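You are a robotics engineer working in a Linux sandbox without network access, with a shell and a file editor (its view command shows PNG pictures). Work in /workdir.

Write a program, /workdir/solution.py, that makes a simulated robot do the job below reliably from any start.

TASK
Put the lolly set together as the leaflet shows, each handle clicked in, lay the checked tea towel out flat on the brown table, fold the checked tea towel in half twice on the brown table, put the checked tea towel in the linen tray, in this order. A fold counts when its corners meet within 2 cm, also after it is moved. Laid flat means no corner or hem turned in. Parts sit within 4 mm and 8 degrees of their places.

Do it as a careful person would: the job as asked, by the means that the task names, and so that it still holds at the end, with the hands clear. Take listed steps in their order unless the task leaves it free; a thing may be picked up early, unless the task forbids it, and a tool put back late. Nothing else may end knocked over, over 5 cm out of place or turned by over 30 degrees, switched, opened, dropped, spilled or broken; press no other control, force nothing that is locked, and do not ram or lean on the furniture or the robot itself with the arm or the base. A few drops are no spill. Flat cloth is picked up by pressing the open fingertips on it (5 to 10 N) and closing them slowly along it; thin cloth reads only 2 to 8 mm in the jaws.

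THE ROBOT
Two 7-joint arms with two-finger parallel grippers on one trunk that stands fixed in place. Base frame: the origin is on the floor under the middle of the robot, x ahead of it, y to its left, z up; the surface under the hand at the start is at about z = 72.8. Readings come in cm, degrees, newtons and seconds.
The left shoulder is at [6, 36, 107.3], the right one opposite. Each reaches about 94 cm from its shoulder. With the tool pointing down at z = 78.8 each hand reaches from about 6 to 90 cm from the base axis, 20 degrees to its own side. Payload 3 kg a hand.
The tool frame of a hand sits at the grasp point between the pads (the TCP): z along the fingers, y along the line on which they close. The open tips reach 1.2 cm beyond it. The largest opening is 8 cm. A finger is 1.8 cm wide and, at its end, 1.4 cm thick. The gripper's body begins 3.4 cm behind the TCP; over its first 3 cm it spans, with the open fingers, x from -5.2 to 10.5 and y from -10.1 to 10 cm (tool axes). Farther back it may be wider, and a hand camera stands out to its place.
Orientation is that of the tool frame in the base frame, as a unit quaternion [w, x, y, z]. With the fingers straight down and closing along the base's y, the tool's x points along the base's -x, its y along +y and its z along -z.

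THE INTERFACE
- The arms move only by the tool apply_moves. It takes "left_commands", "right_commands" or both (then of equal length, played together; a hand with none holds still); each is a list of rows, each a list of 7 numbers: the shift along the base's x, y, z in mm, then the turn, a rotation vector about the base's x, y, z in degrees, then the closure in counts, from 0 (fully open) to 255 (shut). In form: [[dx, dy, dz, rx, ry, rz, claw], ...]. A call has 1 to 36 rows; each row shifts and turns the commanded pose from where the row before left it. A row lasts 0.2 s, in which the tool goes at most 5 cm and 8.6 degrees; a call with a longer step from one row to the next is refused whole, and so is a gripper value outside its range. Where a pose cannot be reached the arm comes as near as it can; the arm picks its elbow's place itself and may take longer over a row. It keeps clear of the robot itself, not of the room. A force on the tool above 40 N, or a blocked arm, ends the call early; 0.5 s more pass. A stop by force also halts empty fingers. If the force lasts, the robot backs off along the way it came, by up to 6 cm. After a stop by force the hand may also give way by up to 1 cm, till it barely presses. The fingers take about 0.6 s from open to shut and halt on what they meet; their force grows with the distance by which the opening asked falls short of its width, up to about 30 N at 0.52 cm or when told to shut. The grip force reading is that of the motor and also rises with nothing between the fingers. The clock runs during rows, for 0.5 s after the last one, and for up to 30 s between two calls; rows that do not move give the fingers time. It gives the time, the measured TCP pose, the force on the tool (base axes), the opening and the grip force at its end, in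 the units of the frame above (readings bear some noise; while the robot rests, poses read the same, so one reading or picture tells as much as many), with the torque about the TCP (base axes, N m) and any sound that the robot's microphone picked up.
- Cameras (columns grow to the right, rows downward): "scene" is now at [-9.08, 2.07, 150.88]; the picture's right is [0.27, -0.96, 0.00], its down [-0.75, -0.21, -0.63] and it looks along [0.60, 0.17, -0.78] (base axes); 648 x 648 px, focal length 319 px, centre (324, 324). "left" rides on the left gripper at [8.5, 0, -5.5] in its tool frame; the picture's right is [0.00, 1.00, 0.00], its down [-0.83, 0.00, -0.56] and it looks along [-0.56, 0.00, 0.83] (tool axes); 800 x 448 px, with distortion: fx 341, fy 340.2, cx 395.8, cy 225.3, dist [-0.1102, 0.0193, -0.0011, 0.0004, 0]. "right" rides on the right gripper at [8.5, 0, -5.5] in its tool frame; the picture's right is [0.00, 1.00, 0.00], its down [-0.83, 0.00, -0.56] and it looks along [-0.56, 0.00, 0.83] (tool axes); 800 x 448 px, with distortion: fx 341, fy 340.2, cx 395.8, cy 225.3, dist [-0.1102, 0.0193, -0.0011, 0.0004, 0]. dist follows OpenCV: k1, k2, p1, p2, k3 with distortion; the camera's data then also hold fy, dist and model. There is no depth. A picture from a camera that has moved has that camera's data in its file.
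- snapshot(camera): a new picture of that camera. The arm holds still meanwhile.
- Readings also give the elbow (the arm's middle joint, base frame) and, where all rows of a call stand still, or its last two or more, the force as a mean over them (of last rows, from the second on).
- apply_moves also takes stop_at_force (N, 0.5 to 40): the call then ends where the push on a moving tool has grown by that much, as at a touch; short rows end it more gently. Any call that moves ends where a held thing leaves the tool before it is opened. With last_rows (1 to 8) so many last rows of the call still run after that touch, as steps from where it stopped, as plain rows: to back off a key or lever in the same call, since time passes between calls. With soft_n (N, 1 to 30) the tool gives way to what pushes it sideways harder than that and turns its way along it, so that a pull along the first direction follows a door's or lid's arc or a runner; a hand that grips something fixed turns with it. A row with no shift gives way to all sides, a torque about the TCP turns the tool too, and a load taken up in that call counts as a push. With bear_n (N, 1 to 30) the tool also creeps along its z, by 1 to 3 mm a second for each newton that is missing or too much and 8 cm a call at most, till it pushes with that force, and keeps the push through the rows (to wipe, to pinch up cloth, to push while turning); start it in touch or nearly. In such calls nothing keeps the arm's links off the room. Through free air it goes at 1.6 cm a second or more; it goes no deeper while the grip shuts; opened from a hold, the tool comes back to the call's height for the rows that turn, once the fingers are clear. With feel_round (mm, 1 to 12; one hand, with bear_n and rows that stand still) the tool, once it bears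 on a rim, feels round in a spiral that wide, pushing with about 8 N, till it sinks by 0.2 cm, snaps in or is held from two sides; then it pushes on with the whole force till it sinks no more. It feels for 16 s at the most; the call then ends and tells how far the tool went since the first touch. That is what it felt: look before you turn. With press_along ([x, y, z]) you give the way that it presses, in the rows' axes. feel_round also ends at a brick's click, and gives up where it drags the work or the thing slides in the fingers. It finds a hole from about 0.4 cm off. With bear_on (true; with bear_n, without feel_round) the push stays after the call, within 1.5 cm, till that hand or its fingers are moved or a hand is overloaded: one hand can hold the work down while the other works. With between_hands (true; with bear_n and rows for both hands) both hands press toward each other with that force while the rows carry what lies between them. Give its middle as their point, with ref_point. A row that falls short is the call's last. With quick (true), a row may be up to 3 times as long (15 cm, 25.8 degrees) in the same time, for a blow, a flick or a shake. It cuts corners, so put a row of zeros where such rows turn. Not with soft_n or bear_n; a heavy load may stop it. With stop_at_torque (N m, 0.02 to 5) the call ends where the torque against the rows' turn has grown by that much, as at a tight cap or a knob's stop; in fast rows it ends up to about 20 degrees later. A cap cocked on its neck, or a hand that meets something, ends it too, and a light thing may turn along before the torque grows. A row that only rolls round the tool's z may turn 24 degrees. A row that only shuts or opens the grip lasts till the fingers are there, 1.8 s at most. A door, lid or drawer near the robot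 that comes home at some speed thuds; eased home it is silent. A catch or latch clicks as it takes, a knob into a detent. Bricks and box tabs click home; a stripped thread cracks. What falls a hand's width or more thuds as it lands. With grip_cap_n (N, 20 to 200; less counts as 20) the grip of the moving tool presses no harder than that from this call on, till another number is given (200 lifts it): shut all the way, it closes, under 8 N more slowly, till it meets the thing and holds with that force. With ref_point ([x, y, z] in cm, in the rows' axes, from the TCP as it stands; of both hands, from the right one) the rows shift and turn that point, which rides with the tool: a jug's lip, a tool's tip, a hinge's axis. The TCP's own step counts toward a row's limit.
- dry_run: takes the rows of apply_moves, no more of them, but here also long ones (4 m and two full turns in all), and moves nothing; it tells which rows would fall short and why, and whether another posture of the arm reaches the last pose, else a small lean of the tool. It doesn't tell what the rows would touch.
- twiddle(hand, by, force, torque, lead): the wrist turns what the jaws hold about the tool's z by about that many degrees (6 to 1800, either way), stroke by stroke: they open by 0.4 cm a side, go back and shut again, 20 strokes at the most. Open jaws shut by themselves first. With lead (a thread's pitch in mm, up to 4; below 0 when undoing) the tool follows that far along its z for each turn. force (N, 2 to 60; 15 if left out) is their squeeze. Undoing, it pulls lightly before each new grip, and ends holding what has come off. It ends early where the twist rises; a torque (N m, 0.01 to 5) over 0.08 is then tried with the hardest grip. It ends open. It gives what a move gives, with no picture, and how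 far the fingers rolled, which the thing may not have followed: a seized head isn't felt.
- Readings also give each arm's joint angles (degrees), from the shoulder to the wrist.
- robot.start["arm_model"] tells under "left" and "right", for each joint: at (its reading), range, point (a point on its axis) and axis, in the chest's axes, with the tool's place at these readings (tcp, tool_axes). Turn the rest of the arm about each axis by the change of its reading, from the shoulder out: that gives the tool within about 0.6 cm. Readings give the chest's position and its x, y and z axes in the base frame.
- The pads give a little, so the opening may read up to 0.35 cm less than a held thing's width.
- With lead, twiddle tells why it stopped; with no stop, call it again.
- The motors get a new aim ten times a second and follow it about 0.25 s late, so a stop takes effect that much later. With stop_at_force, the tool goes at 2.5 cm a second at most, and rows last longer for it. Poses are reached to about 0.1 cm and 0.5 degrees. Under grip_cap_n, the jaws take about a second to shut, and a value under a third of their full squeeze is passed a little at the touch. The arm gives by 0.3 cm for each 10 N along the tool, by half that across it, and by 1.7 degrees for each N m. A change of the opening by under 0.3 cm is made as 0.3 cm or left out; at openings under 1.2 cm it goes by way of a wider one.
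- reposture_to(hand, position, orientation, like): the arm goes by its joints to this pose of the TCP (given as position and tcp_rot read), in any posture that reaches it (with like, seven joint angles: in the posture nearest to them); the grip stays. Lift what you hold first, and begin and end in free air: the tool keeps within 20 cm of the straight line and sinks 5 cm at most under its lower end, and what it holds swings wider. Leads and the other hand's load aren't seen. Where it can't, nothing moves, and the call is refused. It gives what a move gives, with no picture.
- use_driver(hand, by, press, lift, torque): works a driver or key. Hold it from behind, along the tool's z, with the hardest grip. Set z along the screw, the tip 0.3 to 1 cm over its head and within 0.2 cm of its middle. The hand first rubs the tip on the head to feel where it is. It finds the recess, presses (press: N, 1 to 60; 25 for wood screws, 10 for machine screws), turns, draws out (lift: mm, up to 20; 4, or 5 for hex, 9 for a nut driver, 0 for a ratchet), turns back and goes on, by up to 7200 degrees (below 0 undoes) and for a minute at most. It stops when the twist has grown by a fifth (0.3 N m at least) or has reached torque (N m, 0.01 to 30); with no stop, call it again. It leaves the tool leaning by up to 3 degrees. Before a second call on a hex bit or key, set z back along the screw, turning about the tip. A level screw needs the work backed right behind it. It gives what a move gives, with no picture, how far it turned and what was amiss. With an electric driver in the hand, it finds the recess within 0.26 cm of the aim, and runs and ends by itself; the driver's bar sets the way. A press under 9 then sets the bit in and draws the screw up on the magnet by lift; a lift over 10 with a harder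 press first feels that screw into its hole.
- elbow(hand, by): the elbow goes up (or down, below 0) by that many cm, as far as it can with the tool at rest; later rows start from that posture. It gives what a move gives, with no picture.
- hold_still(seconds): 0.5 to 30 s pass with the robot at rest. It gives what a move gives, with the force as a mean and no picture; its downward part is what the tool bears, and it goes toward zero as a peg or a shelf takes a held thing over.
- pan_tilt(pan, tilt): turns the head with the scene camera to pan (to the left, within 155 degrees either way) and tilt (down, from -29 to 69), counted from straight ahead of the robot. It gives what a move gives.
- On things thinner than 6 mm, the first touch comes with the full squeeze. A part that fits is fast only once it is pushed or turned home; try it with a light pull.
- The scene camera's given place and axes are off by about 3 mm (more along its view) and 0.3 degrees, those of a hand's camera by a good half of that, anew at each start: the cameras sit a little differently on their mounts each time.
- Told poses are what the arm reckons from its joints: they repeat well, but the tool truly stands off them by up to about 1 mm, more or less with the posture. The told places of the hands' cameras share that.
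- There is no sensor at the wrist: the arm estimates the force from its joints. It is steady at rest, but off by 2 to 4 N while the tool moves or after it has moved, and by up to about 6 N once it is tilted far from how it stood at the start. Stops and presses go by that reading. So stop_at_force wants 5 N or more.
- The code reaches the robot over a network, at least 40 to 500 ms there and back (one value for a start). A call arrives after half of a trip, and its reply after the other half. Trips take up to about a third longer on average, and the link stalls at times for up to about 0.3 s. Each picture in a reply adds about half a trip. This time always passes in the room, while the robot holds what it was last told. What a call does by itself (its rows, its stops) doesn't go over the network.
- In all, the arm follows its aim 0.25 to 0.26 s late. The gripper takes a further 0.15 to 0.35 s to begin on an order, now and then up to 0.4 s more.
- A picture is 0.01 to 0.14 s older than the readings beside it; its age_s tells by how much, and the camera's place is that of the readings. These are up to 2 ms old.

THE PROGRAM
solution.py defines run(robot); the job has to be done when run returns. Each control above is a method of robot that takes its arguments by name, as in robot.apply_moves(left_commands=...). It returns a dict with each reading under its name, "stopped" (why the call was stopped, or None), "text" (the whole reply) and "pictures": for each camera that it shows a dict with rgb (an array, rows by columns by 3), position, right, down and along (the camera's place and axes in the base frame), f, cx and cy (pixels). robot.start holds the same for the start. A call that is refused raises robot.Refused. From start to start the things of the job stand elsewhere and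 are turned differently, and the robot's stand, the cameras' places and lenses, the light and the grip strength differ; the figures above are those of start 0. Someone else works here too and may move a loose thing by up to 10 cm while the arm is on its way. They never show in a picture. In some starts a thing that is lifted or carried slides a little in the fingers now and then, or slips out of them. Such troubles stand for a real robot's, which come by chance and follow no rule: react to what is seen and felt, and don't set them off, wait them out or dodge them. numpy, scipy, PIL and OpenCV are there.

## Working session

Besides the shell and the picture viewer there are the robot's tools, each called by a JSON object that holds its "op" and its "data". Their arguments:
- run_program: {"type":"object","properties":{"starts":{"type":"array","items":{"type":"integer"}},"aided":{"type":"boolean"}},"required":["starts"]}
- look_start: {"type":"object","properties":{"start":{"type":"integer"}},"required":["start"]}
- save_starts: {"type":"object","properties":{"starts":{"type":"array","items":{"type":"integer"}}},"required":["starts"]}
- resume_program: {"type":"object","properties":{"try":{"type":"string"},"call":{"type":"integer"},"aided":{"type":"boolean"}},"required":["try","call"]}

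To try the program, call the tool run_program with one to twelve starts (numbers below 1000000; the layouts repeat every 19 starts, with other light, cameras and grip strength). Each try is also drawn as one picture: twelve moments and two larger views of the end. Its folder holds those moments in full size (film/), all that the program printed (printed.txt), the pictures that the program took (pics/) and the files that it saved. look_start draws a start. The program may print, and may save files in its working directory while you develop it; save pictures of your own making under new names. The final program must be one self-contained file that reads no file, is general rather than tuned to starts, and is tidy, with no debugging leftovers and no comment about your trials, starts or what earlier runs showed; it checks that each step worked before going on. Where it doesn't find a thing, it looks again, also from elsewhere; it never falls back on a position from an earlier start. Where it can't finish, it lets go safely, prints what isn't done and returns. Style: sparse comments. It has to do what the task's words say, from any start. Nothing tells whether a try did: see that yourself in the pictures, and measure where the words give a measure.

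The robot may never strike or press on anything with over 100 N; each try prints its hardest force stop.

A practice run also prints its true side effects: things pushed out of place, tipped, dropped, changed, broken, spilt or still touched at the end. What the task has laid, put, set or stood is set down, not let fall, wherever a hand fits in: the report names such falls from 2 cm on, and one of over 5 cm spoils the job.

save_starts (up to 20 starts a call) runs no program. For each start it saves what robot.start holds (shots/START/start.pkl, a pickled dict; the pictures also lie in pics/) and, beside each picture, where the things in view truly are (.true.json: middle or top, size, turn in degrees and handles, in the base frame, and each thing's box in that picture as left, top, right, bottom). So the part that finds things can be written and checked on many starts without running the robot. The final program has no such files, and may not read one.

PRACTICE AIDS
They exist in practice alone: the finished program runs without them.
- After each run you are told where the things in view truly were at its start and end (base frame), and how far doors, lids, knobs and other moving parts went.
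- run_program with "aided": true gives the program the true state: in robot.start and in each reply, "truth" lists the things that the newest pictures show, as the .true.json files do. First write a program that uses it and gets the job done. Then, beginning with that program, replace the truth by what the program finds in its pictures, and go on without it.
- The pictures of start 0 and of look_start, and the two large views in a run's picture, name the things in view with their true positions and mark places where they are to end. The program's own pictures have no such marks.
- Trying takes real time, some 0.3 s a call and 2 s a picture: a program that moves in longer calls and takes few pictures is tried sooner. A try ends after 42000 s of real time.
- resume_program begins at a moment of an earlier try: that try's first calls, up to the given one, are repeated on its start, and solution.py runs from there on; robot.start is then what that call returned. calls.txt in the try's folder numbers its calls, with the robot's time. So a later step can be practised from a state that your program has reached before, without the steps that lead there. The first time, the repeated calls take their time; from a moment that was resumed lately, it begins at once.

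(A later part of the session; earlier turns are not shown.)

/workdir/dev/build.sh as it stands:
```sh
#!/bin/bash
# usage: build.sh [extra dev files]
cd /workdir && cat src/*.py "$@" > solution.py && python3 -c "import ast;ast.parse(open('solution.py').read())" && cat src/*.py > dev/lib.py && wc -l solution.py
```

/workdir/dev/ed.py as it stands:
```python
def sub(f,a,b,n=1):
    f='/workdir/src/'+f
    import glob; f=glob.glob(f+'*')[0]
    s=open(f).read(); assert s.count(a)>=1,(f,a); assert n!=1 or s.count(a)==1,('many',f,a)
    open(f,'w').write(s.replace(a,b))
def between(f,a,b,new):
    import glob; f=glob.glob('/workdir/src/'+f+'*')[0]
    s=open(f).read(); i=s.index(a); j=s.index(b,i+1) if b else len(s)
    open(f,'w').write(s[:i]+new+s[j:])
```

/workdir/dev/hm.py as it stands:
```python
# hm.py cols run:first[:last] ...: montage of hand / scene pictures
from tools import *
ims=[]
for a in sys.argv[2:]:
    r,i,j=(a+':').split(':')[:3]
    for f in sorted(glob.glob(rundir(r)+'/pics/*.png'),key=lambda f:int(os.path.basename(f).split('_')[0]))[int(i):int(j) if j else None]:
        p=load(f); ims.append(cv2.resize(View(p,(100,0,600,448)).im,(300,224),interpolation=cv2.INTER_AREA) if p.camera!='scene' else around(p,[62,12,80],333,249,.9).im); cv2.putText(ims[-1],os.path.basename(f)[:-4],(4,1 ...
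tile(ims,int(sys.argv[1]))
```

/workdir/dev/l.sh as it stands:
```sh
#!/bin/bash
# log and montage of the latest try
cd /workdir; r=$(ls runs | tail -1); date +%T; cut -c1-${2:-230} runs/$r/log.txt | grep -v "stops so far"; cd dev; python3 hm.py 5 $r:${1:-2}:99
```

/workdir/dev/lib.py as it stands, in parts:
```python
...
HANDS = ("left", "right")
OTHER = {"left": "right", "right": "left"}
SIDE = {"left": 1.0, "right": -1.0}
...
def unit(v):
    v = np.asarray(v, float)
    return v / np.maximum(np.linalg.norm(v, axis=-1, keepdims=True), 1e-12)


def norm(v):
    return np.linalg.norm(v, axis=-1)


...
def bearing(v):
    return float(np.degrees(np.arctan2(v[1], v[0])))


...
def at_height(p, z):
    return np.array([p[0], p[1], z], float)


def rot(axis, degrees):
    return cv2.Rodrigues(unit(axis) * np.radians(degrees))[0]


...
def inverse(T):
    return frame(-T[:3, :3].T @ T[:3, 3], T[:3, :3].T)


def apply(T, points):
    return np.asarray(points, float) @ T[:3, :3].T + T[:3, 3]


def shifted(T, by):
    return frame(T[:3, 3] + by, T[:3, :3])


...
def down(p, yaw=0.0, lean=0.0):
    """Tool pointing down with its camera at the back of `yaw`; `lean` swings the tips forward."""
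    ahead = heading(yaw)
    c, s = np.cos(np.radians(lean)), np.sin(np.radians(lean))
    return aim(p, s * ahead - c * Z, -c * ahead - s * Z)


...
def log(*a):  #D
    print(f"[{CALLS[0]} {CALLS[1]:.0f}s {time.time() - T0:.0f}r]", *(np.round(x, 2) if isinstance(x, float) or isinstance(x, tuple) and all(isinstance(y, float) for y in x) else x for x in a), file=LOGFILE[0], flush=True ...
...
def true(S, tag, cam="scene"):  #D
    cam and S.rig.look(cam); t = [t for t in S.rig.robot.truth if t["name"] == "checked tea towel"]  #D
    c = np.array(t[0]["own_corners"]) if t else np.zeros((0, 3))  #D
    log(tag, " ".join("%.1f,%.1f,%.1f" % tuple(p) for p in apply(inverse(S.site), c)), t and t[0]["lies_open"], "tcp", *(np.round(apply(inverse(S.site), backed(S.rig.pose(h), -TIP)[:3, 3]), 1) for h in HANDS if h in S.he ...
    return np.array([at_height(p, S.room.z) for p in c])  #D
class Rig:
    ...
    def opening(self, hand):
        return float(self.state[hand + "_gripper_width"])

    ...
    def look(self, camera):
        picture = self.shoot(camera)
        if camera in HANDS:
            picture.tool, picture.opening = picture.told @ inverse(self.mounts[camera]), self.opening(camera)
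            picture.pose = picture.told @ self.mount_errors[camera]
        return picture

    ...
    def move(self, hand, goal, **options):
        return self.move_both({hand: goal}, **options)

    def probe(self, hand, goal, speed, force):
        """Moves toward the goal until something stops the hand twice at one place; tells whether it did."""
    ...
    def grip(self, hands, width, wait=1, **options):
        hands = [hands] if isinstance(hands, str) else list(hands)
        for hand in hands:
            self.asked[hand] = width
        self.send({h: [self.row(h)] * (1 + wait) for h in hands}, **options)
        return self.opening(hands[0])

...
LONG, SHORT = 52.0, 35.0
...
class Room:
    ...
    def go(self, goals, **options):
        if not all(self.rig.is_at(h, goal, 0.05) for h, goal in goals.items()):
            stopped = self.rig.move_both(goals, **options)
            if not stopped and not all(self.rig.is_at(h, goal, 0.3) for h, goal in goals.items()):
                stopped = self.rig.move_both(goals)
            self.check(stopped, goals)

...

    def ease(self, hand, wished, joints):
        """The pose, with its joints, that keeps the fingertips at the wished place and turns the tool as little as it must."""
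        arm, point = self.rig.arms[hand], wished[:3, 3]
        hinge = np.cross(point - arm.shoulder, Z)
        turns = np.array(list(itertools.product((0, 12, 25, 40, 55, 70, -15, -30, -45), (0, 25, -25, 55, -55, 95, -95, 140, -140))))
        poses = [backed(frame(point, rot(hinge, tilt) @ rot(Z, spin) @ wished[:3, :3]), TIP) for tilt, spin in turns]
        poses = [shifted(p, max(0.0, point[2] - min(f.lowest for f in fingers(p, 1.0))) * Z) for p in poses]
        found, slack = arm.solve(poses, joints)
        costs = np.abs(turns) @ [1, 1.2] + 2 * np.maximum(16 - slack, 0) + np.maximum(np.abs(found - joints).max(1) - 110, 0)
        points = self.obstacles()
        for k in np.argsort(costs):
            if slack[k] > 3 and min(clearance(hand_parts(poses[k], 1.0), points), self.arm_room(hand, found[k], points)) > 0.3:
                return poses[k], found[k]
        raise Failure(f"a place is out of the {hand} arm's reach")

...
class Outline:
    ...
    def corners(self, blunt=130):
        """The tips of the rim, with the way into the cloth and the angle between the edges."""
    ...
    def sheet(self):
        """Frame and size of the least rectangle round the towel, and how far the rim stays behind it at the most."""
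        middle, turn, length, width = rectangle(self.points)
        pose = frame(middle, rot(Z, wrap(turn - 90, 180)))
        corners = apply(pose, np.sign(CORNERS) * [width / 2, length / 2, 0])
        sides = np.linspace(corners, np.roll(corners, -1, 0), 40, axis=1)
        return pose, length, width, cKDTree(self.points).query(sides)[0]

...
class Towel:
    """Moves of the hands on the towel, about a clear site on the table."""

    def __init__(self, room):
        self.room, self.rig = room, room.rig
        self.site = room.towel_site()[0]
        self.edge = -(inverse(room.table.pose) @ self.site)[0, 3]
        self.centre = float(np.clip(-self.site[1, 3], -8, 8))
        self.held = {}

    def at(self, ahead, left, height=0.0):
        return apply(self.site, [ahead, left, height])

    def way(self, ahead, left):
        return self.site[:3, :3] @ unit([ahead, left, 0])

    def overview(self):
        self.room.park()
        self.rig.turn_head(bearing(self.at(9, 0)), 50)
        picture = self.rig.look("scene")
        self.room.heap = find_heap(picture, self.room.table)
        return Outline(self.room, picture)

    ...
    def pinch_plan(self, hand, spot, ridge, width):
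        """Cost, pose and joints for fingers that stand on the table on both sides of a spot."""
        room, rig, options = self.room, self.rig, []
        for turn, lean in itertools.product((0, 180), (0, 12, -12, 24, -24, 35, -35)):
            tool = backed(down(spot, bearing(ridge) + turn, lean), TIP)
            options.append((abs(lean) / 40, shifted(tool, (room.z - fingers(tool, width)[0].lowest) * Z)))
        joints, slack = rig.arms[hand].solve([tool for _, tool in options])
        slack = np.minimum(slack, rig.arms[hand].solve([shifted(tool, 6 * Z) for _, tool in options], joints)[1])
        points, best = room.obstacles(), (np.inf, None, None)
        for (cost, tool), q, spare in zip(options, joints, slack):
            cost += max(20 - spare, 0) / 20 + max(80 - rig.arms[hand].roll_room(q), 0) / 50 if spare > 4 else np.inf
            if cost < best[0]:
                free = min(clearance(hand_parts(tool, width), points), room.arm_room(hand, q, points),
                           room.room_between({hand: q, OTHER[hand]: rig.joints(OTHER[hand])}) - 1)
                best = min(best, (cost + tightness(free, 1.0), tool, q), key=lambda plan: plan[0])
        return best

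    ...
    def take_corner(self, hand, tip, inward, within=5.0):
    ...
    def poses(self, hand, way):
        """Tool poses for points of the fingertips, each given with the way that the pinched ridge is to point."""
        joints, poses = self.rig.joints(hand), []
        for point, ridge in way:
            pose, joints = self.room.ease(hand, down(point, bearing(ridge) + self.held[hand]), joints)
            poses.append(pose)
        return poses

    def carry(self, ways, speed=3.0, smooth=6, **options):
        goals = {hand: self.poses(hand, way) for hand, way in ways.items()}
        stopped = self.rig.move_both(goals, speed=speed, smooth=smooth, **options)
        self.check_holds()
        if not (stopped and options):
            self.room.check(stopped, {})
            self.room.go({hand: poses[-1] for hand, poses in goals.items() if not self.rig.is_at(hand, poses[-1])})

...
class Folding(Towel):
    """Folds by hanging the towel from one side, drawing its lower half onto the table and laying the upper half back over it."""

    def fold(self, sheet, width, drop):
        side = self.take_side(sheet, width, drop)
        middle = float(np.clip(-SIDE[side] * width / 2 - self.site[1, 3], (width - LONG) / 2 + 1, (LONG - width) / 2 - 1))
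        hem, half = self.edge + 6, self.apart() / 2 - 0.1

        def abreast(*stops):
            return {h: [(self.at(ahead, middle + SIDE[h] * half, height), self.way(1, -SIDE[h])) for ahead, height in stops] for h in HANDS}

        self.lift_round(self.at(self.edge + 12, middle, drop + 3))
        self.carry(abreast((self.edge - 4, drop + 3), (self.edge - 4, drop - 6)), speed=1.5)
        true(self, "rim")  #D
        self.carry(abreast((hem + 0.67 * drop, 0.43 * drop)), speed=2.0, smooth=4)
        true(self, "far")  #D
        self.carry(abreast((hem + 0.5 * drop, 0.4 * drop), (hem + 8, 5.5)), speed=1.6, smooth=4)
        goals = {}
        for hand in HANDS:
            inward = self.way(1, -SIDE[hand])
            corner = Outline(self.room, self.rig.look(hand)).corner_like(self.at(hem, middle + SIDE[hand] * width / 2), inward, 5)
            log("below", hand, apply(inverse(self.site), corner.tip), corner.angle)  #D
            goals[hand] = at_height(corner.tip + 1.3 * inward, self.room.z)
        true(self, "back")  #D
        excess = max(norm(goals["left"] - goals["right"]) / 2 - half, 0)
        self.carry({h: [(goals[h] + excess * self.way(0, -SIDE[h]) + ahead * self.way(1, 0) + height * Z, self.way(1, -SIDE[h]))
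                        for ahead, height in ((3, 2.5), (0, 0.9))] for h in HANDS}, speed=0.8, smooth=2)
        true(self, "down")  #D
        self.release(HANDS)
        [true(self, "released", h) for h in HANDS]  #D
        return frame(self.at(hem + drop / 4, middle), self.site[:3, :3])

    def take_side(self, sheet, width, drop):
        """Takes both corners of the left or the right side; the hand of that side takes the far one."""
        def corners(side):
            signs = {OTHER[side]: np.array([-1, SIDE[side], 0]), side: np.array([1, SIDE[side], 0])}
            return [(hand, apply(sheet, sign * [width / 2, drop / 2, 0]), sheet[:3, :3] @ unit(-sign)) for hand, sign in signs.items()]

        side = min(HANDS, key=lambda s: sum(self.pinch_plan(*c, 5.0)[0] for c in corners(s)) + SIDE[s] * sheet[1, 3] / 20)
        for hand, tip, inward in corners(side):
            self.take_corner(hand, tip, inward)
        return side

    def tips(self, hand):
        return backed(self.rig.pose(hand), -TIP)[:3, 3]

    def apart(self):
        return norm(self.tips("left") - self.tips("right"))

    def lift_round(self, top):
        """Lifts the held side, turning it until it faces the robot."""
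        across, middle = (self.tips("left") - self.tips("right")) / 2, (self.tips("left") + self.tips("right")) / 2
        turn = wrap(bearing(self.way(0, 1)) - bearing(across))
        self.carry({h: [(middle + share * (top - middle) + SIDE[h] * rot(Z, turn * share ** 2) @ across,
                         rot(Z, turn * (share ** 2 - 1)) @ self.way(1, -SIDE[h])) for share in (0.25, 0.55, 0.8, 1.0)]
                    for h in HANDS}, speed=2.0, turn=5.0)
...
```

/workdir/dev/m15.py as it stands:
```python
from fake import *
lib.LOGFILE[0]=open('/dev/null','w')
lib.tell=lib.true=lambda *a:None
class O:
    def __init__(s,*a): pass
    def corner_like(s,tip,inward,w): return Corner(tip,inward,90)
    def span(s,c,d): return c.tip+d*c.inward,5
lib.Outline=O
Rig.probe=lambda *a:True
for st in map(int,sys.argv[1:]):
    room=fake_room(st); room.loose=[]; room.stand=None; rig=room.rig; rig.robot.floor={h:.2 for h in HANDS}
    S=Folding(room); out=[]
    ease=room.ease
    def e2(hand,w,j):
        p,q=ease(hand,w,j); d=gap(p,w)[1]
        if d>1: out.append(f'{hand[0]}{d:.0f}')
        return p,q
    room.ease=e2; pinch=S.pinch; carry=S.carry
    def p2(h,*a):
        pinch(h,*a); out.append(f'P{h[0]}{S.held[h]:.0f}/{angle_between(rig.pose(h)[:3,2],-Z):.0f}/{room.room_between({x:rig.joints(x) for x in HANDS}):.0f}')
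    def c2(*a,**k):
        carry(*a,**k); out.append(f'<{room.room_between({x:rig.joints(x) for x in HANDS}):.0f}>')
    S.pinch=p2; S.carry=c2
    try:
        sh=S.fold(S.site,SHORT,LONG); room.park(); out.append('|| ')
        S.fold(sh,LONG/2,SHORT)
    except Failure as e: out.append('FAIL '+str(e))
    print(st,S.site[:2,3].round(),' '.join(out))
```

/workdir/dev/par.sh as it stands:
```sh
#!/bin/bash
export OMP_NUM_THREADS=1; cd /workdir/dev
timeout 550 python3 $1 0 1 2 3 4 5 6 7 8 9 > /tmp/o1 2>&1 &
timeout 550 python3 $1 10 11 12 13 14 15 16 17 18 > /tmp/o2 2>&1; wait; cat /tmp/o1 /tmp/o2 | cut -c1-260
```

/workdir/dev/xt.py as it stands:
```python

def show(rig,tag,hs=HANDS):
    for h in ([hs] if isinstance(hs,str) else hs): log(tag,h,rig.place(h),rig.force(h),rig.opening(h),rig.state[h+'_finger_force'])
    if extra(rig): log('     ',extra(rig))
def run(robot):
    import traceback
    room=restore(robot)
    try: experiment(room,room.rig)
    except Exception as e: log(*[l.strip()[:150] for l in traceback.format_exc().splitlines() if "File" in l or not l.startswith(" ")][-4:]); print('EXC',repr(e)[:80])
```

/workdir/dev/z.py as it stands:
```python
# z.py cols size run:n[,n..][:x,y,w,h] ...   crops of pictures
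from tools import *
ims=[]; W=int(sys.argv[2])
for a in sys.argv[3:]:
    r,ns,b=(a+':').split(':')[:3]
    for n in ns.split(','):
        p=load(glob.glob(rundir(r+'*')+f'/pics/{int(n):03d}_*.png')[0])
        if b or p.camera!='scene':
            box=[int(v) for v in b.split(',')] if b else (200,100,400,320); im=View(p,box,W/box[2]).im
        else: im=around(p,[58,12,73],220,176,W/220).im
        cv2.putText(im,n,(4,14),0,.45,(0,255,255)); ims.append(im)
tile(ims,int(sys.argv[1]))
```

```bash
cd /workdir/dev; cat > e.py <<'E'
from ed import *
sub('18','def ease(self, hand, wished, joints):','def ease(self, hand, wished, joints, lean=0.0):')
sub('18','costs = np.abs(turns) @ [1, 1.2]','costs = np.abs(turns - [lean, 0]) @ [1, 1.2]')
sub('32','''        for point, ridge in way:
            pose, joints = self.room.ease(hand, down(point, bearing(ridge) + self.held[hand]), joints)''','''        for point, ridge, *lean in way:
            pose, joints = self.room.ease(hand, down(point, bearing(ridge) + self.held[hand]), joints, *lean)''')
sub('32','''    """Moves of the hands on the towel, about a clear site on the table."""
''','''    """Moves of the hands on the towel, about a clear site on the table."""

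    TURNS = (0, 180)
''')
sub('32','itertools.product((0, 180), (0, 12,','itertools.product(self.TURNS, (0, 12,')
sub('34','''over it."""

''','''over it."""

    TURNS = (0,)

''')
sub('34','''        side = min(HANDS, key=lambda s: sum(self.pinch_plan(*c, 5.0)[0] for c in corners(s)) + SIDE[s] * sheet[1, 3] / 20)
        for hand, tip, inward in corners(side):
            self.take_corner(hand, tip, inward)
        return side
''','''        side = min(HANDS, key=lambda s: sum(self.pinch_plan(*c, 5.0)[0] for c in corners(s)) + SIDE[s] * sheet[1, 3] / 8)
        (hand, tip, inward), far = corners(side)
        self.take_corner(hand, tip, inward)
        near = self.tips(hand)
        self.carry({hand: [(near + sheet[:3, :3] @ [3.5, -7 * SIDE[side], 5], rot(Z, 20 * SIDE[side]) @ inward, 40)]}, speed=1.5)
        self.take_corner(*far)
        return side, norm(self.tips(side) - near)
''')
sub('34','''        side = self.take_side(sheet, width, drop)
''','''        side, apart = self.take_side(sheet, width, drop)
''')
sub('34','self.apart() / 2 - 0.1','apart / 2 - 0.1')
between('34','    def apart(self)','    def lift_round','')
sub('34','''rot(Z, turn * share ** 2) @ across,
                         rot(Z, turn * (share ** 2 - 1)) @ self.way(1, -SIDE[h])) for share in (0.25, 0.55, 0.8, 1.0)]''','''rot(Z, turn * share) @ at_height(across, 0),
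                         rot(Z, turn * (share - 1)) @ self.way(1, -SIDE[h]), 50 * (1 - share) * (SIDE[h] * turn < 0))
                        for share in (0.3, 0.65, 1.0)]''')
E
python3 e.py; ./build.sh; ./par.sh m15.py
```

```text
2186 solution.py
0 [53. 20.] FAIL the right hand gets no hold of the towel
Traceback (most recent call last):
  File "/workdir/dev/m15.py", line 25, in <module>
    sh=S.fold(S.site,SHORT,LONG); room.park(); out.append('|| ')
  File "/workdir/dev/lib.py", line 2114, in fold
    side, apart = self.take_side(sheet, width, drop)
                  ~~~~~~~~~~~~~~^^^^^^^^^^^^^^^^^^^^
  File "/workdir/dev/lib.py", line 2152, in take_side
    self.carry({hand: [(near + sheet[:3, :3] @ [3.5, -7 * SIDE[side], 5], rot(Z, 20 * SIDE[side]) @ inward, 40)]}, speed=1.5)
    ~~~~~~~~~~^^^^^^^^^^^^^^^^^^^^^^^^^^^^^^^^^^^^^^^^^^^^^^^^^^^^^^^^^^^^^^^^^^^^^^^^^^^^^^^^^^^^^^^^^^^^^^^^^^^^^^^^^^^^^^^
  File "/workdir/dev/m15.py", line 22, in c2
    carry(*a,**k); out.append(f'<{room.room_between({x:rig.joints(x) for x in HANDS}):.0f}>')
    ~~~~~^^^^^^^^
  File "/workdir/dev/lib.py", line 1978, in carry
    goals = {hand: self.poses(hand, way) for hand, way in ways.items()}
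                   ~~~~~~~~~~^^^^^^^^^^^
  File "/workdir/dev/lib.py", line 1973, in poses
    pose, joints = self.room.ease(hand, down(point, bearing(ridge) + self.held[hand]), joints, *lean)
                   ~~~~~~~~~~~~~~^^^^^^^^^^^^^^^^^^^^^^^^^^^^^^^^^^^^^^^^^^^^^^^^^^^^^^^^^^^^^^^^^^^^
TypeError: e2() takes 3 positional arguments but 4 were given
10 [55. 31.] FAIL the right camera cannot be brought over the towel
Traceback (most recent call last):
  File "/workdir/dev/m15.py", line 25, in <module>
    sh=S.fold(S.site,SHORT,LONG); room.park(); out.append('|| ')
  File "/workdir/dev/lib.py", line 2114, in fold
    side, apart = self.take_side(sheet, width, drop)
                  ~~~~~~~~~~~~~~^^^^^^^^^^^^^^^^^^^^
  File "/workdir/dev/lib.py", line 2152, in take_side
    self.carry({hand: [(near + sheet[:3, :3] @ [3.5, -7 * SIDE[side], 5], rot(Z, 20 * SIDE[side]) @ inward, 40)]}, speed=1.5)
    ~~~~~~~~~~^^^^^^^^^^^^^^^^^^^^^^^^^^^^^^^^^^^^^^^^^^^^^^^^^^^^^^^^^^^^^^^^^^^^^^^^^^^^^^^^^^^^^^^^^^^^^^^^^^^^^^^^^^^^^^^
  File "/workdir/dev/m15.py", line 22, in c2
    carry(*a,**k); out.append(f'<{room.room_between({x:rig.joints(x) for x in HANDS}):.0f}>')
    ~~~~~^^^^^^^^
  File "/workdir/dev/lib.py", line 1978, in carry
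    goals = {hand: self.poses(hand, way) for hand, way in ways.items()}
                   ~~~~~~~~~~^^^^^^^^^^^
  File "/workdir/dev/lib.py", line 1973, in poses
    pose, joints = self.room.ease(hand, down(point, bearing(ridge) + self.held[hand]), joints, *lean)
                   ~~~~~~~~~~~~~~^^^^^^^^^^^^^^^^^^^^^^^^^^^^^^^^^^^^^^^^^^^^^^^^^^^^^^^^^^^^^^^^^^^^
TypeError: e2() takes 3 positional arguments but 4 were given
```

```bash
cd /workdir/dev; sed -i 's/def e2(hand,w,j):/def e2(hand,w,j,*a):/; s/ease(hand,w,j);/ease(hand,w,j,*a);/' m15.py m14.py; python3 - <<'E'
s=open('m15.py').read()
s=s.replace("    try:\n","""    for side in HANDS:
        for h,sg in ((OTHER[side],-1),(side,1)):
            p=S.at(sg*16.4,SIDE[side]*24.9); out.append('%.1f@%.0f'%(S.pinch_plan(h,p,S.way(-sg,-SIDE[side]),5)[0],rig.arms[h].span(p)))
    try:
""")
open('m15.py','w').write(s)
E
./par.sh m15.py
```

```text
0 [53. 20.] inf@81 0.1@60 0.9@57 inf@77 FAIL the right hand gets no hold of the towel
1 [66.  0.] 1.4@78 0.3@80 1.1@72 0.6@74 Pr0/12/21 r40 <27> FAIL the left hand gets no hold of the towel
2 [58.  1.] 1.3@71 0.0@69 1.3@70 1.3@70 Pr0/24/18 r40 <23> Pl0/0/6 r40 r12 <11> <13> <12> <12> <13> ||  Pr0/24/27 r25 <29> Pl0/12/2 r25 r12 <5> <6> <6> <6> <6>
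3 [60. 11.] 1.2@77 0.0@67 1.2@66 0.6@77 Pl0/24/22 l25 <28> Pr0/12/2 l25 l12 <11> <13> r12 <10> <12> <12> ||  Pl0/24/33 l25 <33> Pr0/12/3 l25 l12 <5> l15 <4> <6> <6> <6>
4 [60. -2.] 1.5@73 0.3@74 1.2@70 inf@68 Pr0/0/18 r40 <27> Pl0/0/5 r40 r12 <11> <13> <12> <13> <13> ||  Pr0/24/27 r25 <29> Pl0/12/2 r25 r12 <5> r15 <4> <6> <6> <6>
5 [55. -1.] 1.4@72 0.0@70 1.1@66 0.1@62 Pr0/35/19 r40 <25> Pl0/0/6 r40 r12 <11> <13> <12> <13> <13> ||  Pr0/35/30 r25 <27> Pl0/24/6 r25 r12 <5> r15 <4> <6> <6> <6>
6 [55. 23.] inf@83 0.1@60 0.9@57 0.6@81 Pl0/35/35 l25 <30> FAIL the right hand gets no hold of the towel
7 [ 64. -13.] 1.2@67 0.6@81 inf@81 0.3@71 Pr0/24/27 r25 <29> FAIL the left hand gets no hold of the towel
8 [57. -2.] 1.4@70 0.3@70 1.3@70 0.9@66 Pr0/12/20 r25 <26> Pl0/12/3 r25 r12 <11> <13> <12> <13> <13> ||  Pr0/24/27 r25 <29> Pl0/12/2 r25 r12 <5> r15 <3> <6> <6> <6>
9 [48. -5.] 1.1@62 0.0@61 1.3@70 0.5@58 Pr0/35/18 r40 <16> Pl0/0/7 r25 r12 <11> <13> <11> <12> r15 r15 <9> ||  Pr0/24/24 r25 <24> Pl0/12/3 r25 <5> r30 <5> <6> <6> r15 r15 <2>
10 [55. 31.] inf@91 0.2@63 0.8@52 inf@85 FAIL the right camera cannot be brought over the towel
11 [52. 12.] 1.2@72 0.0@57 1.2@64 inf@73 Pr0/0/10 r40 <13> Pl0/0/8 r40 r12 <11> <13> <11> <12> <12> ||  Pr0/12/22 r25 <21> Pl0/12/3 r25 r12 <4> <6> <5> <6> <6>
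12 [ 67. -14.] 1.1@68 1.6@84 inf@84 0.9@75 Pr0/12/28 r25 <31> FAIL the left hand gets no hold of the towel
13 [60. 12.] 1.4@79 0.0@68 1.1@65 2.0@77 Pr0/12/15 r40 <19> Pl0/0/6 r40 r12 <11> <13> r12 <10> <13> <13> ||  Pr0/12/21 r40 <26> Pl0/12/4 r25 r12 <5> <6> <6> <6> <6>
14 [ 62. -15.] 1.2@66 0.7@82 2.3@80 0.3@67 Pr0/24/26 r25 <29> FAIL the left hand gets no hold of the towel
15 [66. -6.] 1.3@74 0.6@82 1.1@76 1.8@74 Pr0/0/21 r40 <27> FAIL the left hand gets no hold of the towel
16 [66.  2.] 1.8@79 inf@80 1.1@71 1.7@75 Pr0/12/21 r40 <25> FAIL the left hand gets no hold of the towel
17 [59. 19.] inf@84 0.1@67 1.0@60 0.9@80 Pl0/24/28 l25 <30> Pr0/12/2 l25 l12 <11> <13> r25 <13> <12> <12> ||  Pl0/24/35 l25 <32> Pr0/12/3 l25 l12 <5> <6> <6> <6> <6>
18 [ 62. -18.] 1.9@62 1.8@82 inf@84 inf@70 Pr0/35/36 r25 <30> FAIL the left hand gets no hold of the towel
```

```bash
cd /workdir/dev; cat > e.py <<'E'
from ed import *
between('34','''        def corners(side):''','''    def tips(''','''        side = min(HANDS, key=lambda s: abs(apply(sheet, [-width / 2, SIDE[s] * drop / 2, 0])[1]))
        hand, ahead, across = OTHER[side], sheet[:3, 0], -SIDE[side] * sheet[:3, 1]
        near, far = (sheet[:3, 3] - drop / 2 * across + end * width / 2 * ahead for end in (-1, 1))
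        near = self.take_corner(hand, near, unit(across + ahead)).tip
        used = (self.tips(hand) - near) @ ahead
        far = far - np.clip(self.rig.arms[side].span(far) - 64, 0, 12) * unit(ahead - 0.25 * across)
        turn = rot(Z, 22 * SIDE[side])
        self.carry({hand: [(far - (width - 2) * turn @ ahead + 5 * Z, turn @ (across + ahead), 40)]}, speed=1.5)
        true(self, "aside")  #D
        corner = self.take_corner(side, far, unit(across - ahead), 7.0)
        return side, width - used - 0.7 * (self.tips(side) - corner.tip) @ corner.inward

''')
E
python3 e.py; ./build.sh; sed -i '/^    for side in HANDS/,+2d' m15.py; ./par.sh m15.py
```

```text
2186 solution.py
0 [53. 20.] Pl0/35/33 l25 <22> Pr0/0/7 l25 l55 l70 <16> FAIL a place is out of the left arm's reach
1 [66.  0.] Pl0/0/19 l25 <22> Pr0/0/7 l25 l12 <11> <12> l12 r12 <13> <11> <11> ||  Pl0/12/30 l25 <29> Pr0/12/4 l25 l12 <4> <5> <5> <5> <5>
2 [58.  1.] Pl0/24/18 l25 <22> Pr0/0/7 l25 l12 <12> <13> <12> <12> <13> ||  Pl0/24/28 l25 <26> Pr0/12/4 l25 l12 <6> l15 <3> <6> <6> <6>
3 [60. 11.] Pl0/24/22 l25 <23> Pr0/0/6 l12 l12 <12> <13> r12 <10> <12> <12> ||  Pl0/24/33 l12 <30> Pr0/12/2 l12 <6> l15 <4> <6> <6> <6>
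4 [60. -2.] Pr0/0/18 r25 <23> Pl0/0/6 r25 r12 <12> <13> <12> <13> <13> ||  Pr0/24/27 r25 <27> Pl0/12/4 r25 r12 <6> r15 <4> <6> <6> <6>
5 [55. -1.] Pl0/24/18 l25 <19> Pr0/0/7 l25 l12 <11> <12> <11> <11> <12> ||  Pl0/24/25 l25 <27> Pr0/12/4 l25 l12 <4> l15 <3> <5> <5> <5>
6 [55. 23.] Pl0/35/35 l25 <23> Pr0/0/7 l25 l55 FAIL a place is out of the left arm's reach
7 [ 64. -13.] Pr0/24/27 r25 <26> Pl0/0/6 r25 r12 <11> <13> l25 <13> <12> <12> ||  Pr0/24/37 r12 <31> Pl0/12/2 r12 r12 <6> <6> <6> <6> <6>
8 [57. -2.] Pr0/12/20 r25 <22> Pl0/0/6 r25 r12 <12> <13> <12> <13> <13> ||  Pr0/24/27 r25 <26> Pl0/12/4 r25 r12 <6> r15 <3> <6> <6> <6>
9 [48. -5.] Pr0/35/18 r25 <20> Pl0/0/6 r12 r12 <12> <13> <11> <12> r15 r15 <9> ||  Pr0/24/24 r12 <26> Pl0/24/5 <6> r30 <5> <6> <6> r15 r15 <2>
10 [55. 31.] Pl0/24/35 l25 <27> Pr0/0/7 l25 l55 l70 <19> <5> r40 <15> r12 <12> <12> ||  Pl0/24/37 l12 <32> Pr0/12/2 l12 <6> l15 <4> <6> <7> <7>
11 [52. 12.] Pl0/35/25 l25 <20> Pr0/0/6 l12 <12> <13> r12 <10> <13> l15 l15 <8> ||  Pl0/24/31 l12 <28> Pr0/24/5 l12 <6> l15 <4> <6> <6> <6>
12 [ 67. -14.] Pr0/12/28 r25 <29> Pl0/0/7 r25 r12 <11> <12> l25 <13> l12 <12> <12> ||  Pr0/24/38 r12 <32> Pl0/12/2 r25 r12 <6> <6> <6> <6> <6>
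13 [60. 12.] Pl0/24/24 l25 <22> Pr0/0/6 l12 l12 <11> <12> r25 <13> <12> <12> ||  Pl0/24/37 l12 <30> Pr0/12/2 l12 l12 <6> <7> <6> <7> <7>
14 [ 62. -15.] Pr0/24/26 r25 <26> Pl0/0/6 r12 r12 <12> <13> l25 <13> <10> FAIL a place is out of the left arm's reach
15 [66. -6.] Pr0/0/21 r25 <27> Pl0/0/7 r25 r12 <12> <13> l25 <13> <12> <13> ||  Pr0/24/33 r12 <30> Pl0/24/5 r25 r12 <6> <6> <6> <6> <6>
16 [66.  2.] Pl0/0/20 l25 <22> Pr0/0/7 l25 l12 <10> <11> r12 <9> <11> <11> ||  Pl0/12/31 l25 <30> Pr0/12/4 l25 l12 <4> <5> <5> <5> <5>
17 [59. 19.] Pl0/24/28 l12 <28> Pr0/0/5 l12 <12> <13> r25 <13> <12> <12> ||  Pl0/24/35 l12 <29> Pr0/12/2 l12 <6> <6> <6> <6> <6>
18 [ 62. -18.] Pr0/35/36 r12 <29> Pl0/0/5 r12 r12 <12> <12> l25 <13> <12> <12> ||  Pr0/24/35 r12 <30> Pl0/12/2 r12 r12 <6> <7> <6> <7> <7>
```

```bash
cd /workdir/dev; cat > e.py <<'E'
from ed import *
sub('34','float(np.clip(-SIDE[side] * width / 2 - self.site[1, 3], (width - LONG) / 2 + 1, (LONG - width) / 2 - 1))','float(np.clip(-SIDE[side] * 8 - self.at(self.edge, 0)[1], (width - LONG) / 2 + 3, (LONG - width) / 2 - 3))')
sub('34','self.at(self.edge + 12, middle, drop + 3)','self.at(self.edge + 15, middle, drop + 1)')
sub('34','(self.edge - 4, drop + 3), ','(self.edge - 4, drop + 1), ')
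sub('34','TURNS = (0,)','TURNS, ROLL_ROOM = (0,), 20')
sub('32','TURNS = (0, 180)','TURNS, ROLL_ROOM = (0, 180), 80')
sub('32','max(80 - rig','max(self.ROLL_ROOM - rig')
E
python3 e.py; cat > x9.py <<'E'
def experiment(room,rig):
    S=Folding(room); o=S.overview(); true(S,'flat'); pose,*r=o.sheet(); log(apply(inverse(S.site),pose[:3,3]),r[:2])
    sh=S.fold(pose,SHORT,LONG); o=S.overview(); true(S,'fold 1'); log(o.sheet()[1:3])
E
./build.sh /tmp/ctx.py dev/xt.py dev/x9.py
```

```text
2217 solution.py
```

{"op": "resume_program", "data": {"try": "035_start13", "call": 403, "aided": true}}

```text
start 13: the program ran to its end; ended at 971 s after 43 calls; force stops 0; side effects: none; picture: runs/042_start13/film.png
truly, at the start (base frame, cm): lolly stand middle [63.2, -24.7, 75.1], turned -84.0 degrees; filling funnel middle [46.2, -9.8, 75.7], turned -95.0 degrees; lolly mould middle [55.9, -9.8, 76.6], turned -90.0 degrees; lolly mould middle [51.9, -18.6, 76.6], turned -96.0 degrees; lolly mould middle [50.9, -37.4, 76.6], turned -78.0 degrees; lolly handle middle [54.1, 0.1, 74.6], turned 65.0 degrees; lolly handle middle [62.6, -42.0, 74.6], turned 114.0 degrees; lolly handle middle [68.7, -7.9, 74.6], turned 146.0 degrees; checked tea towel middle [65.1, 17.1, 75.1], its own corners [[56.9, 12.7, 73.1], [64.3, 4.2, 74.3], [75.3, 28.1, 73.1], [60.7, 28.8, 73.2]], 25% lying open; brown table top [74.2, 15.3, 73.0], turned -84.0 degrees; tray top [60.6, 60.0, 73.6], turned -95.0 degrees; drying block middle [75.0, -23.3, 74.5], turned -84.0 degrees; lolly set leaflet middle [95.6, -16.6, 86.2], turned -72.0 degrees
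truly, at the end (base frame, cm): lolly stand middle [62.9, -34.7, 75.1], turned -84.0 degrees; filling funnel middle [66.6, -34.2, 77.3], turned -95.0 degrees; lolly mould middle [62.0, -40.4, 77.4], turned -84.0 degrees; lolly mould middle [60.6, -29.2, 77.4], turned -84.0 degrees; lolly mould middle [61.3, -34.8, 77.4], turned -84.0 degrees; lolly handle middle [60.6, -29.2, 80.3], turned 96.0 degrees; lolly handle middle [62.0, -40.4, 80.3], turned 96.0 degrees; lolly handle middle [61.3, -34.8, 80.3], turned 96.0 degrees; checked tea towel middle [60.3, 11.6, 73.3], its own corners [[48.2, -6.9, 73.1], [47.3, 28.2, 74.9], [48.6, 28.8, 74.0], [48.9, -5.2, 73.4]], 51% lying open; brown table top [74.2, 15.3, 73.0], turned -84.0 degrees; tray top [60.6, 60.0, 73.6], turned -95.0 degrees
```

```bash
cd /workdir/dev; ./l.sh 3
```

```text
04:47:49
[6 878s 67r] flat 18.1,26.7,-0.0 -16.5,25.8,-0.0 -17.9,-24.5,-0.0 17.7,-24.9,0.3 0.99 tcp
[6 878s 67r] [0.34 1.64 0.  ] [51.41532516479492, 36.02375411987305]
[8 883s 71r] corner [ 44.63 -14.08  73.14] 47 angle 93 expected [ 45.07 -14.06  73.14] | true 75.0,40.3,73.1 40.7,35.7,73.1 44.6,-14.4,73.1 80.0,-11.1,73.4 0.99
[14 902s 113r] pinch left [ 45.72 -12.9   73.14] 6.4 touch -0.12 lean 0 0.26 7.8
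[16 907s 127r] aside 18.4,26.0,-0.0 -16.5,25.8,-0.0 -25.4,-9.0,6.2 3.4,-22.5,0.2 0.79 tcp [-24.5  -8.8   5.9]
[18 912s 139r] corner [ 65.46 -10.03  73.14] 111 angle 95 expected [68.04 -8.94 73.14] | true 75.4,39.6,73.1 40.7,35.7,73.1 35.5,0.2,79.3 65.6,-10.2,73.3 0.79
[24 930s 183r] pinch right [64.98 -8.5  73.14] 6.6 touch -0.01 lean 0 0.18 26.0
[27 943s 220r] rim -24.0,-17.1,-2.1 -25.7,16.5,-0.1 -24.0,15.0,46.4 -23.2,-17.9,46.1 0.11 tcp [-23.5  14.4  46.1] [-23.5 -18.   46. ]
[29 950s 241r] far -12.5,-17.4,0.1 -10.7,17.1,2.0 20.6,15.0,22.7 21.5,-17.8,22.6 0.7 tcp [21.2 14.4 22.3] [ 21.4 -17.9  22.6]
[31 956s 259r] below left [-10.47  16.82   0.  ] 119.04
[32 956s 260r] below right [-12.31 -17.3    0.  ] 99.04
[33 956s 261r] back -12.6,-17.4,0.1 -10.7,17.1,2.0 -6.1,15.0,5.9 -5.2,-17.9,5.6 0.53 tcp [-5.5 14.4  5.5] [ -5.4 -18.    5.5]
[35 960s 272r] down -13.5,-17.4,0.1 -11.1,17.5,1.5 -10.1,16.4,1.3 -11.3,-16.1,0.9 0.51 tcp [-9.6 15.9  0.9] [-11.5 -16.3   0.9]
[38 964s 278r] released -13.5,-17.4,-0.0 -10.8,17.6,1.8 -9.4,18.1,0.9 -12.7,-15.8,0.3 0.51 tcp
[39 964s 279r] released -13.5,-17.4,-0.0 -10.8,17.6,1.8 -9.4,18.1,0.9 -12.7,-15.8,0.3 0.51 tcp
[43 970s 283r] fold 1 -13.5,-17.4,-0.0 -10.8,17.6,1.8 -9.4,18.1,0.9 -12.7,-15.8,0.3 0.51 tcp
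[43 970s 283r] [36.43 26.89]
```

View /workdir/dev/a.png

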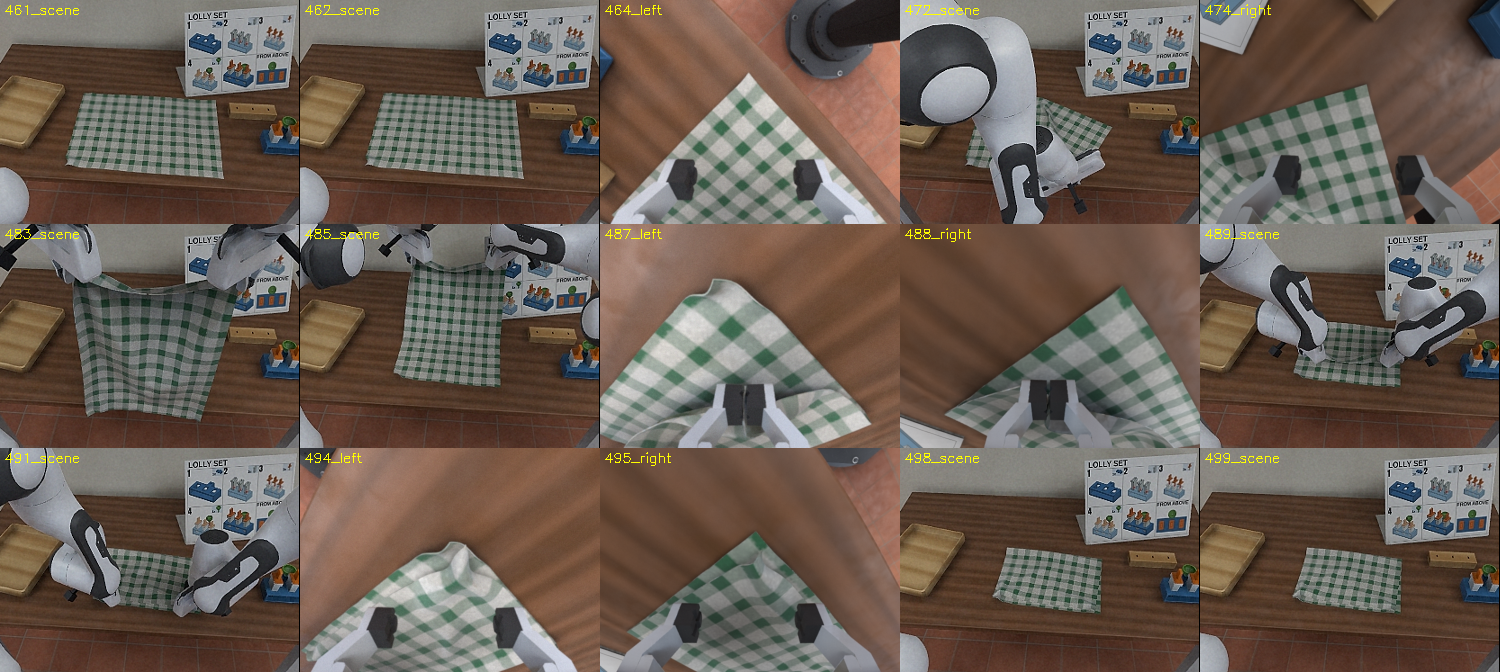

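```bash
cd /workdir/dev; python3 z.py 3 500 042:483:220,300,150,120 042:487,488,494,495:250,80,300,240
```

```text
(no output)
```

View /workdir/dev/a.png

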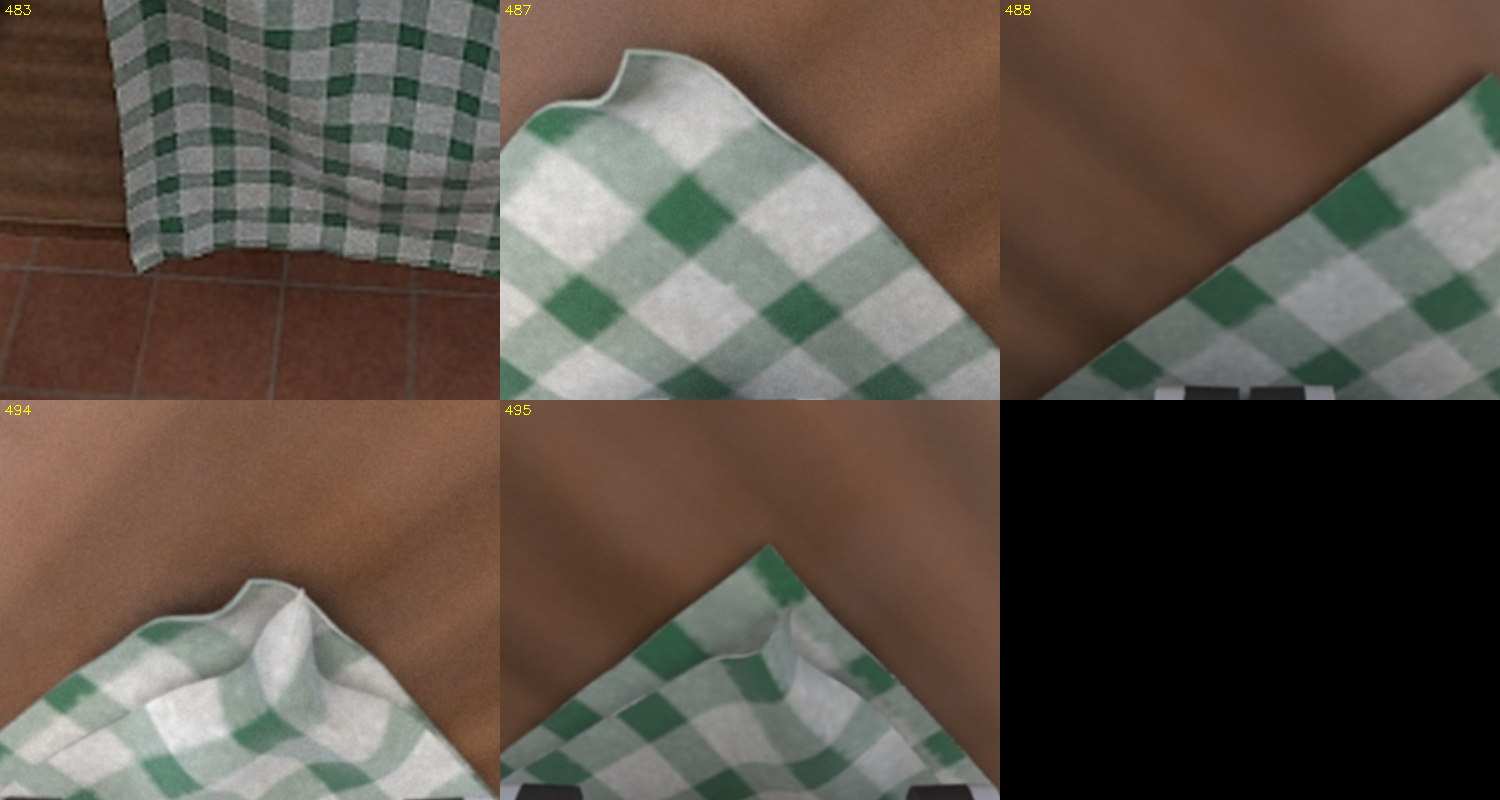

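```bash
cd /workdir/dev; sed -n 436,441p ../runs/042_start13/calls.txt | cut -c1-120; cat > x9.py <<'E'
def experiment(room,rig):
    S=Folding(room); S.held={h:0 for h in HANDS}; true(S,'held')
    for w in (.8,1.3,2.,3.,4.5):
        rig.grip(HANDS,w,wait=3); true(S,f'w {rig.opening("left")}','left'); rig.look('right')
    room.go({h:shifted(rig.pose(h),4*Z) for h in HANDS},speed=1); c=true(S,'up','left'); rig.look('right')
    rig.grip(HANDS,1.3)
    for h in HANDS:
        T=rig.pose(h); rig.move(h,shifted(T,-3.5*Z),speed=1); rig.probe(h,shifted(T,-5.5*Z),.16,8); show(rig,'pat',h); rig.move(h,T,speed=1); true(S,'patted',h)
E
./build.sh /tmp/ctx.py dev/xt.py dev/x9.py
```

```text
436 956.9 s snapshot
437 960.3 s apply_moves
438 960.4 s snapshot
439 962.8 s apply_moves
440 964.4 s apply_moves
441 964.6 s snapshot
2222 solution.py
```

{"op": "resume_program", "data": {"try": "042_start13", "call": 438, "aided": true}}

```text
start 13: the program ran to its end; ended at 998 s after 33 calls; force stops 0; side effects: none; picture: runs/043_start13/film.png
truly, at the start (base frame, cm): lolly stand middle [63.2, -24.7, 75.1], turned -84.0 degrees; filling funnel middle [46.2, -9.8, 75.7], turned -95.0 degrees; lolly mould middle [55.9, -9.8, 76.6], turned -90.0 degrees; lolly mould middle [51.9, -18.6, 76.6], turned -96.0 degrees; lolly mould middle [50.9, -37.4, 76.6], turned -78.0 degrees; lolly handle middle [54.1, 0.1, 74.6], turned 65.0 degrees; lolly handle middle [62.6, -42.0, 74.6], turned 114.0 degrees; lolly handle middle [68.7, -7.9, 74.6], turned 146.0 degrees; checked tea towel middle [65.1, 17.1, 75.1], its own corners [[56.9, 12.7, 73.1], [64.3, 4.2, 74.3], [75.3, 28.1, 73.1], [60.7, 28.8, 73.2]], 25% lying open; brown table top [74.2, 15.3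, 73.0], turned -84.0 degrees; tray top [60.6, 60.0, 73.6], turned -95.0 degrees; drying block middle [75.0, -23.3, 74.5], turned -84.0 degrees; lolly set leaflet middle [95.6, -16.6, 86.2], turned -72.0 degrees
truly, at the end (base frame, cm): lolly stand middle [62.9, -34.7, 75.1], turned -84.0 degrees; filling funnel middle [66.6, -34.2, 77.3], turned -95.0 degrees; lolly mould middle [62.0, -40.4, 77.4], turned -84.0 degrees; lolly mould middle [60.6, -29.2, 77.4], turned -84.0 degrees; lolly mould middle [61.3, -34.8, 77.4], turned -84.0 degrees; lolly handle middle [60.6, -29.2, 80.3], turned 96.0 degrees; lolly handle middle [62.0, -40.4, 80.3], turned 96.0 degrees; lolly handle middle [61.3, -34.8, 80.3], turned 96.0 degrees; checked tea towel middle [60.3, 11.6, 73.2], its own corners [[48.1, -6.8, 73.2], [46.9, 28.5, 73.9], [48.5, 28.7, 73.8], [48.1, -5.3, 73.4]], 51% lying open; brown table top [74.2, 15.3, 73.0], turned -84.0 degrees; tray top [60.6, 60.0, 73.6], turned -95.0 degrees; drying block middle [74.9, -23.9, 74.5], turned -84.0 degrees; linen tray middle [60.6, 60.0, 74.7], turned -95.0 degrees
```

```bash
cd /workdir/dev; ./l.sh 3; python3 z.py 6 250 043:$(ls ../runs/043_start13/pics/*.png | tail -14 | xargs -n1 basename | cut -c1-3 | paste -sd,):290,110,220,200
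```

```text
04:53:37
[4 962s 192r] held -13.5,-17.4,0.1 -11.1,17.5,1.5 -10.1,16.4,1.3 -11.3,-16.1,0.9 0.51 tcp [-9.6 15.9  0.9] [-11.5 -16.3   0.9]
[6 964s 197r] w 0.73 -13.5,-17.4,0.1 -11.1,17.6,1.5 -10.2,16.2,1.4 -11.2,-16.1,0.8 0.51 tcp [-9.6 15.9  0.9] [-11.5 -16.3   0.9]
[9 971s 218r] w 1.33 -13.5,-17.4,0.1 -11.1,17.6,1.5 -9.9,16.7,1.3 -11.5,-16.0,0.5 0.51 tcp [-9.6 15.9  0.9] [-11.5 -16.3   0.9]
[12 973s 225r] w 2.03 -13.5,-17.4,-0.0 -11.1,17.6,1.5 -9.6,17.2,1.2 -12.1,-15.8,0.3 0.51 tcp [-9.6 15.9  0.9] [-11.5 -16.3   0.9]
[15 976s 232r] w 3.02 -13.5,-17.4,-0.0 -10.9,17.8,1.4 -9.5,17.6,0.7 -12.8,-15.8,0.3 0.51 tcp [-9.6 15.9  0.9] [-11.5 -16.3   0.9]
[18 978s 237r] w 4.52 -13.5,-17.4,-0.0 -10.9,17.8,1.4 -9.4,17.8,0.8 -12.8,-15.8,0.3 0.51 tcp [-9.6 15.9  0.9] [-11.5 -16.3   0.9]
[21 980s 239r] up -13.5,-17.4,-0.0 -10.9,17.8,1.4 -9.4,17.8,0.8 -12.8,-15.8,0.3 0.51 tcp [-9.5 15.9  4.9] [-11.5 -16.4   4.9]
[26 988s 254r] pat left [48.74 26.63 74.53] [ 3.1 -1.1  2.8] 1.33 0.1
[28 990s 257r] patted -13.5,-17.4,-0.0 -11.1,17.9,0.8 -9.5,18.0,0.7 -12.8,-15.8,0.3 0.51 tcp [-9.6 15.9  4.8] [-11.5 -16.4   4.9]
[31 996s 271r] pat right [50.18 -5.59 74.57] [-1.9  0.5  1.5] 1.27 0.1
[33 997s 274r] patted -13.6,-17.3,0.1 -11.1,17.9,0.8 -9.5,18.0,0.7 -13.5,-15.8,0.3 0.51 tcp [-9.6 15.9  4.8] [-11.6 -16.3   4.8]
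```

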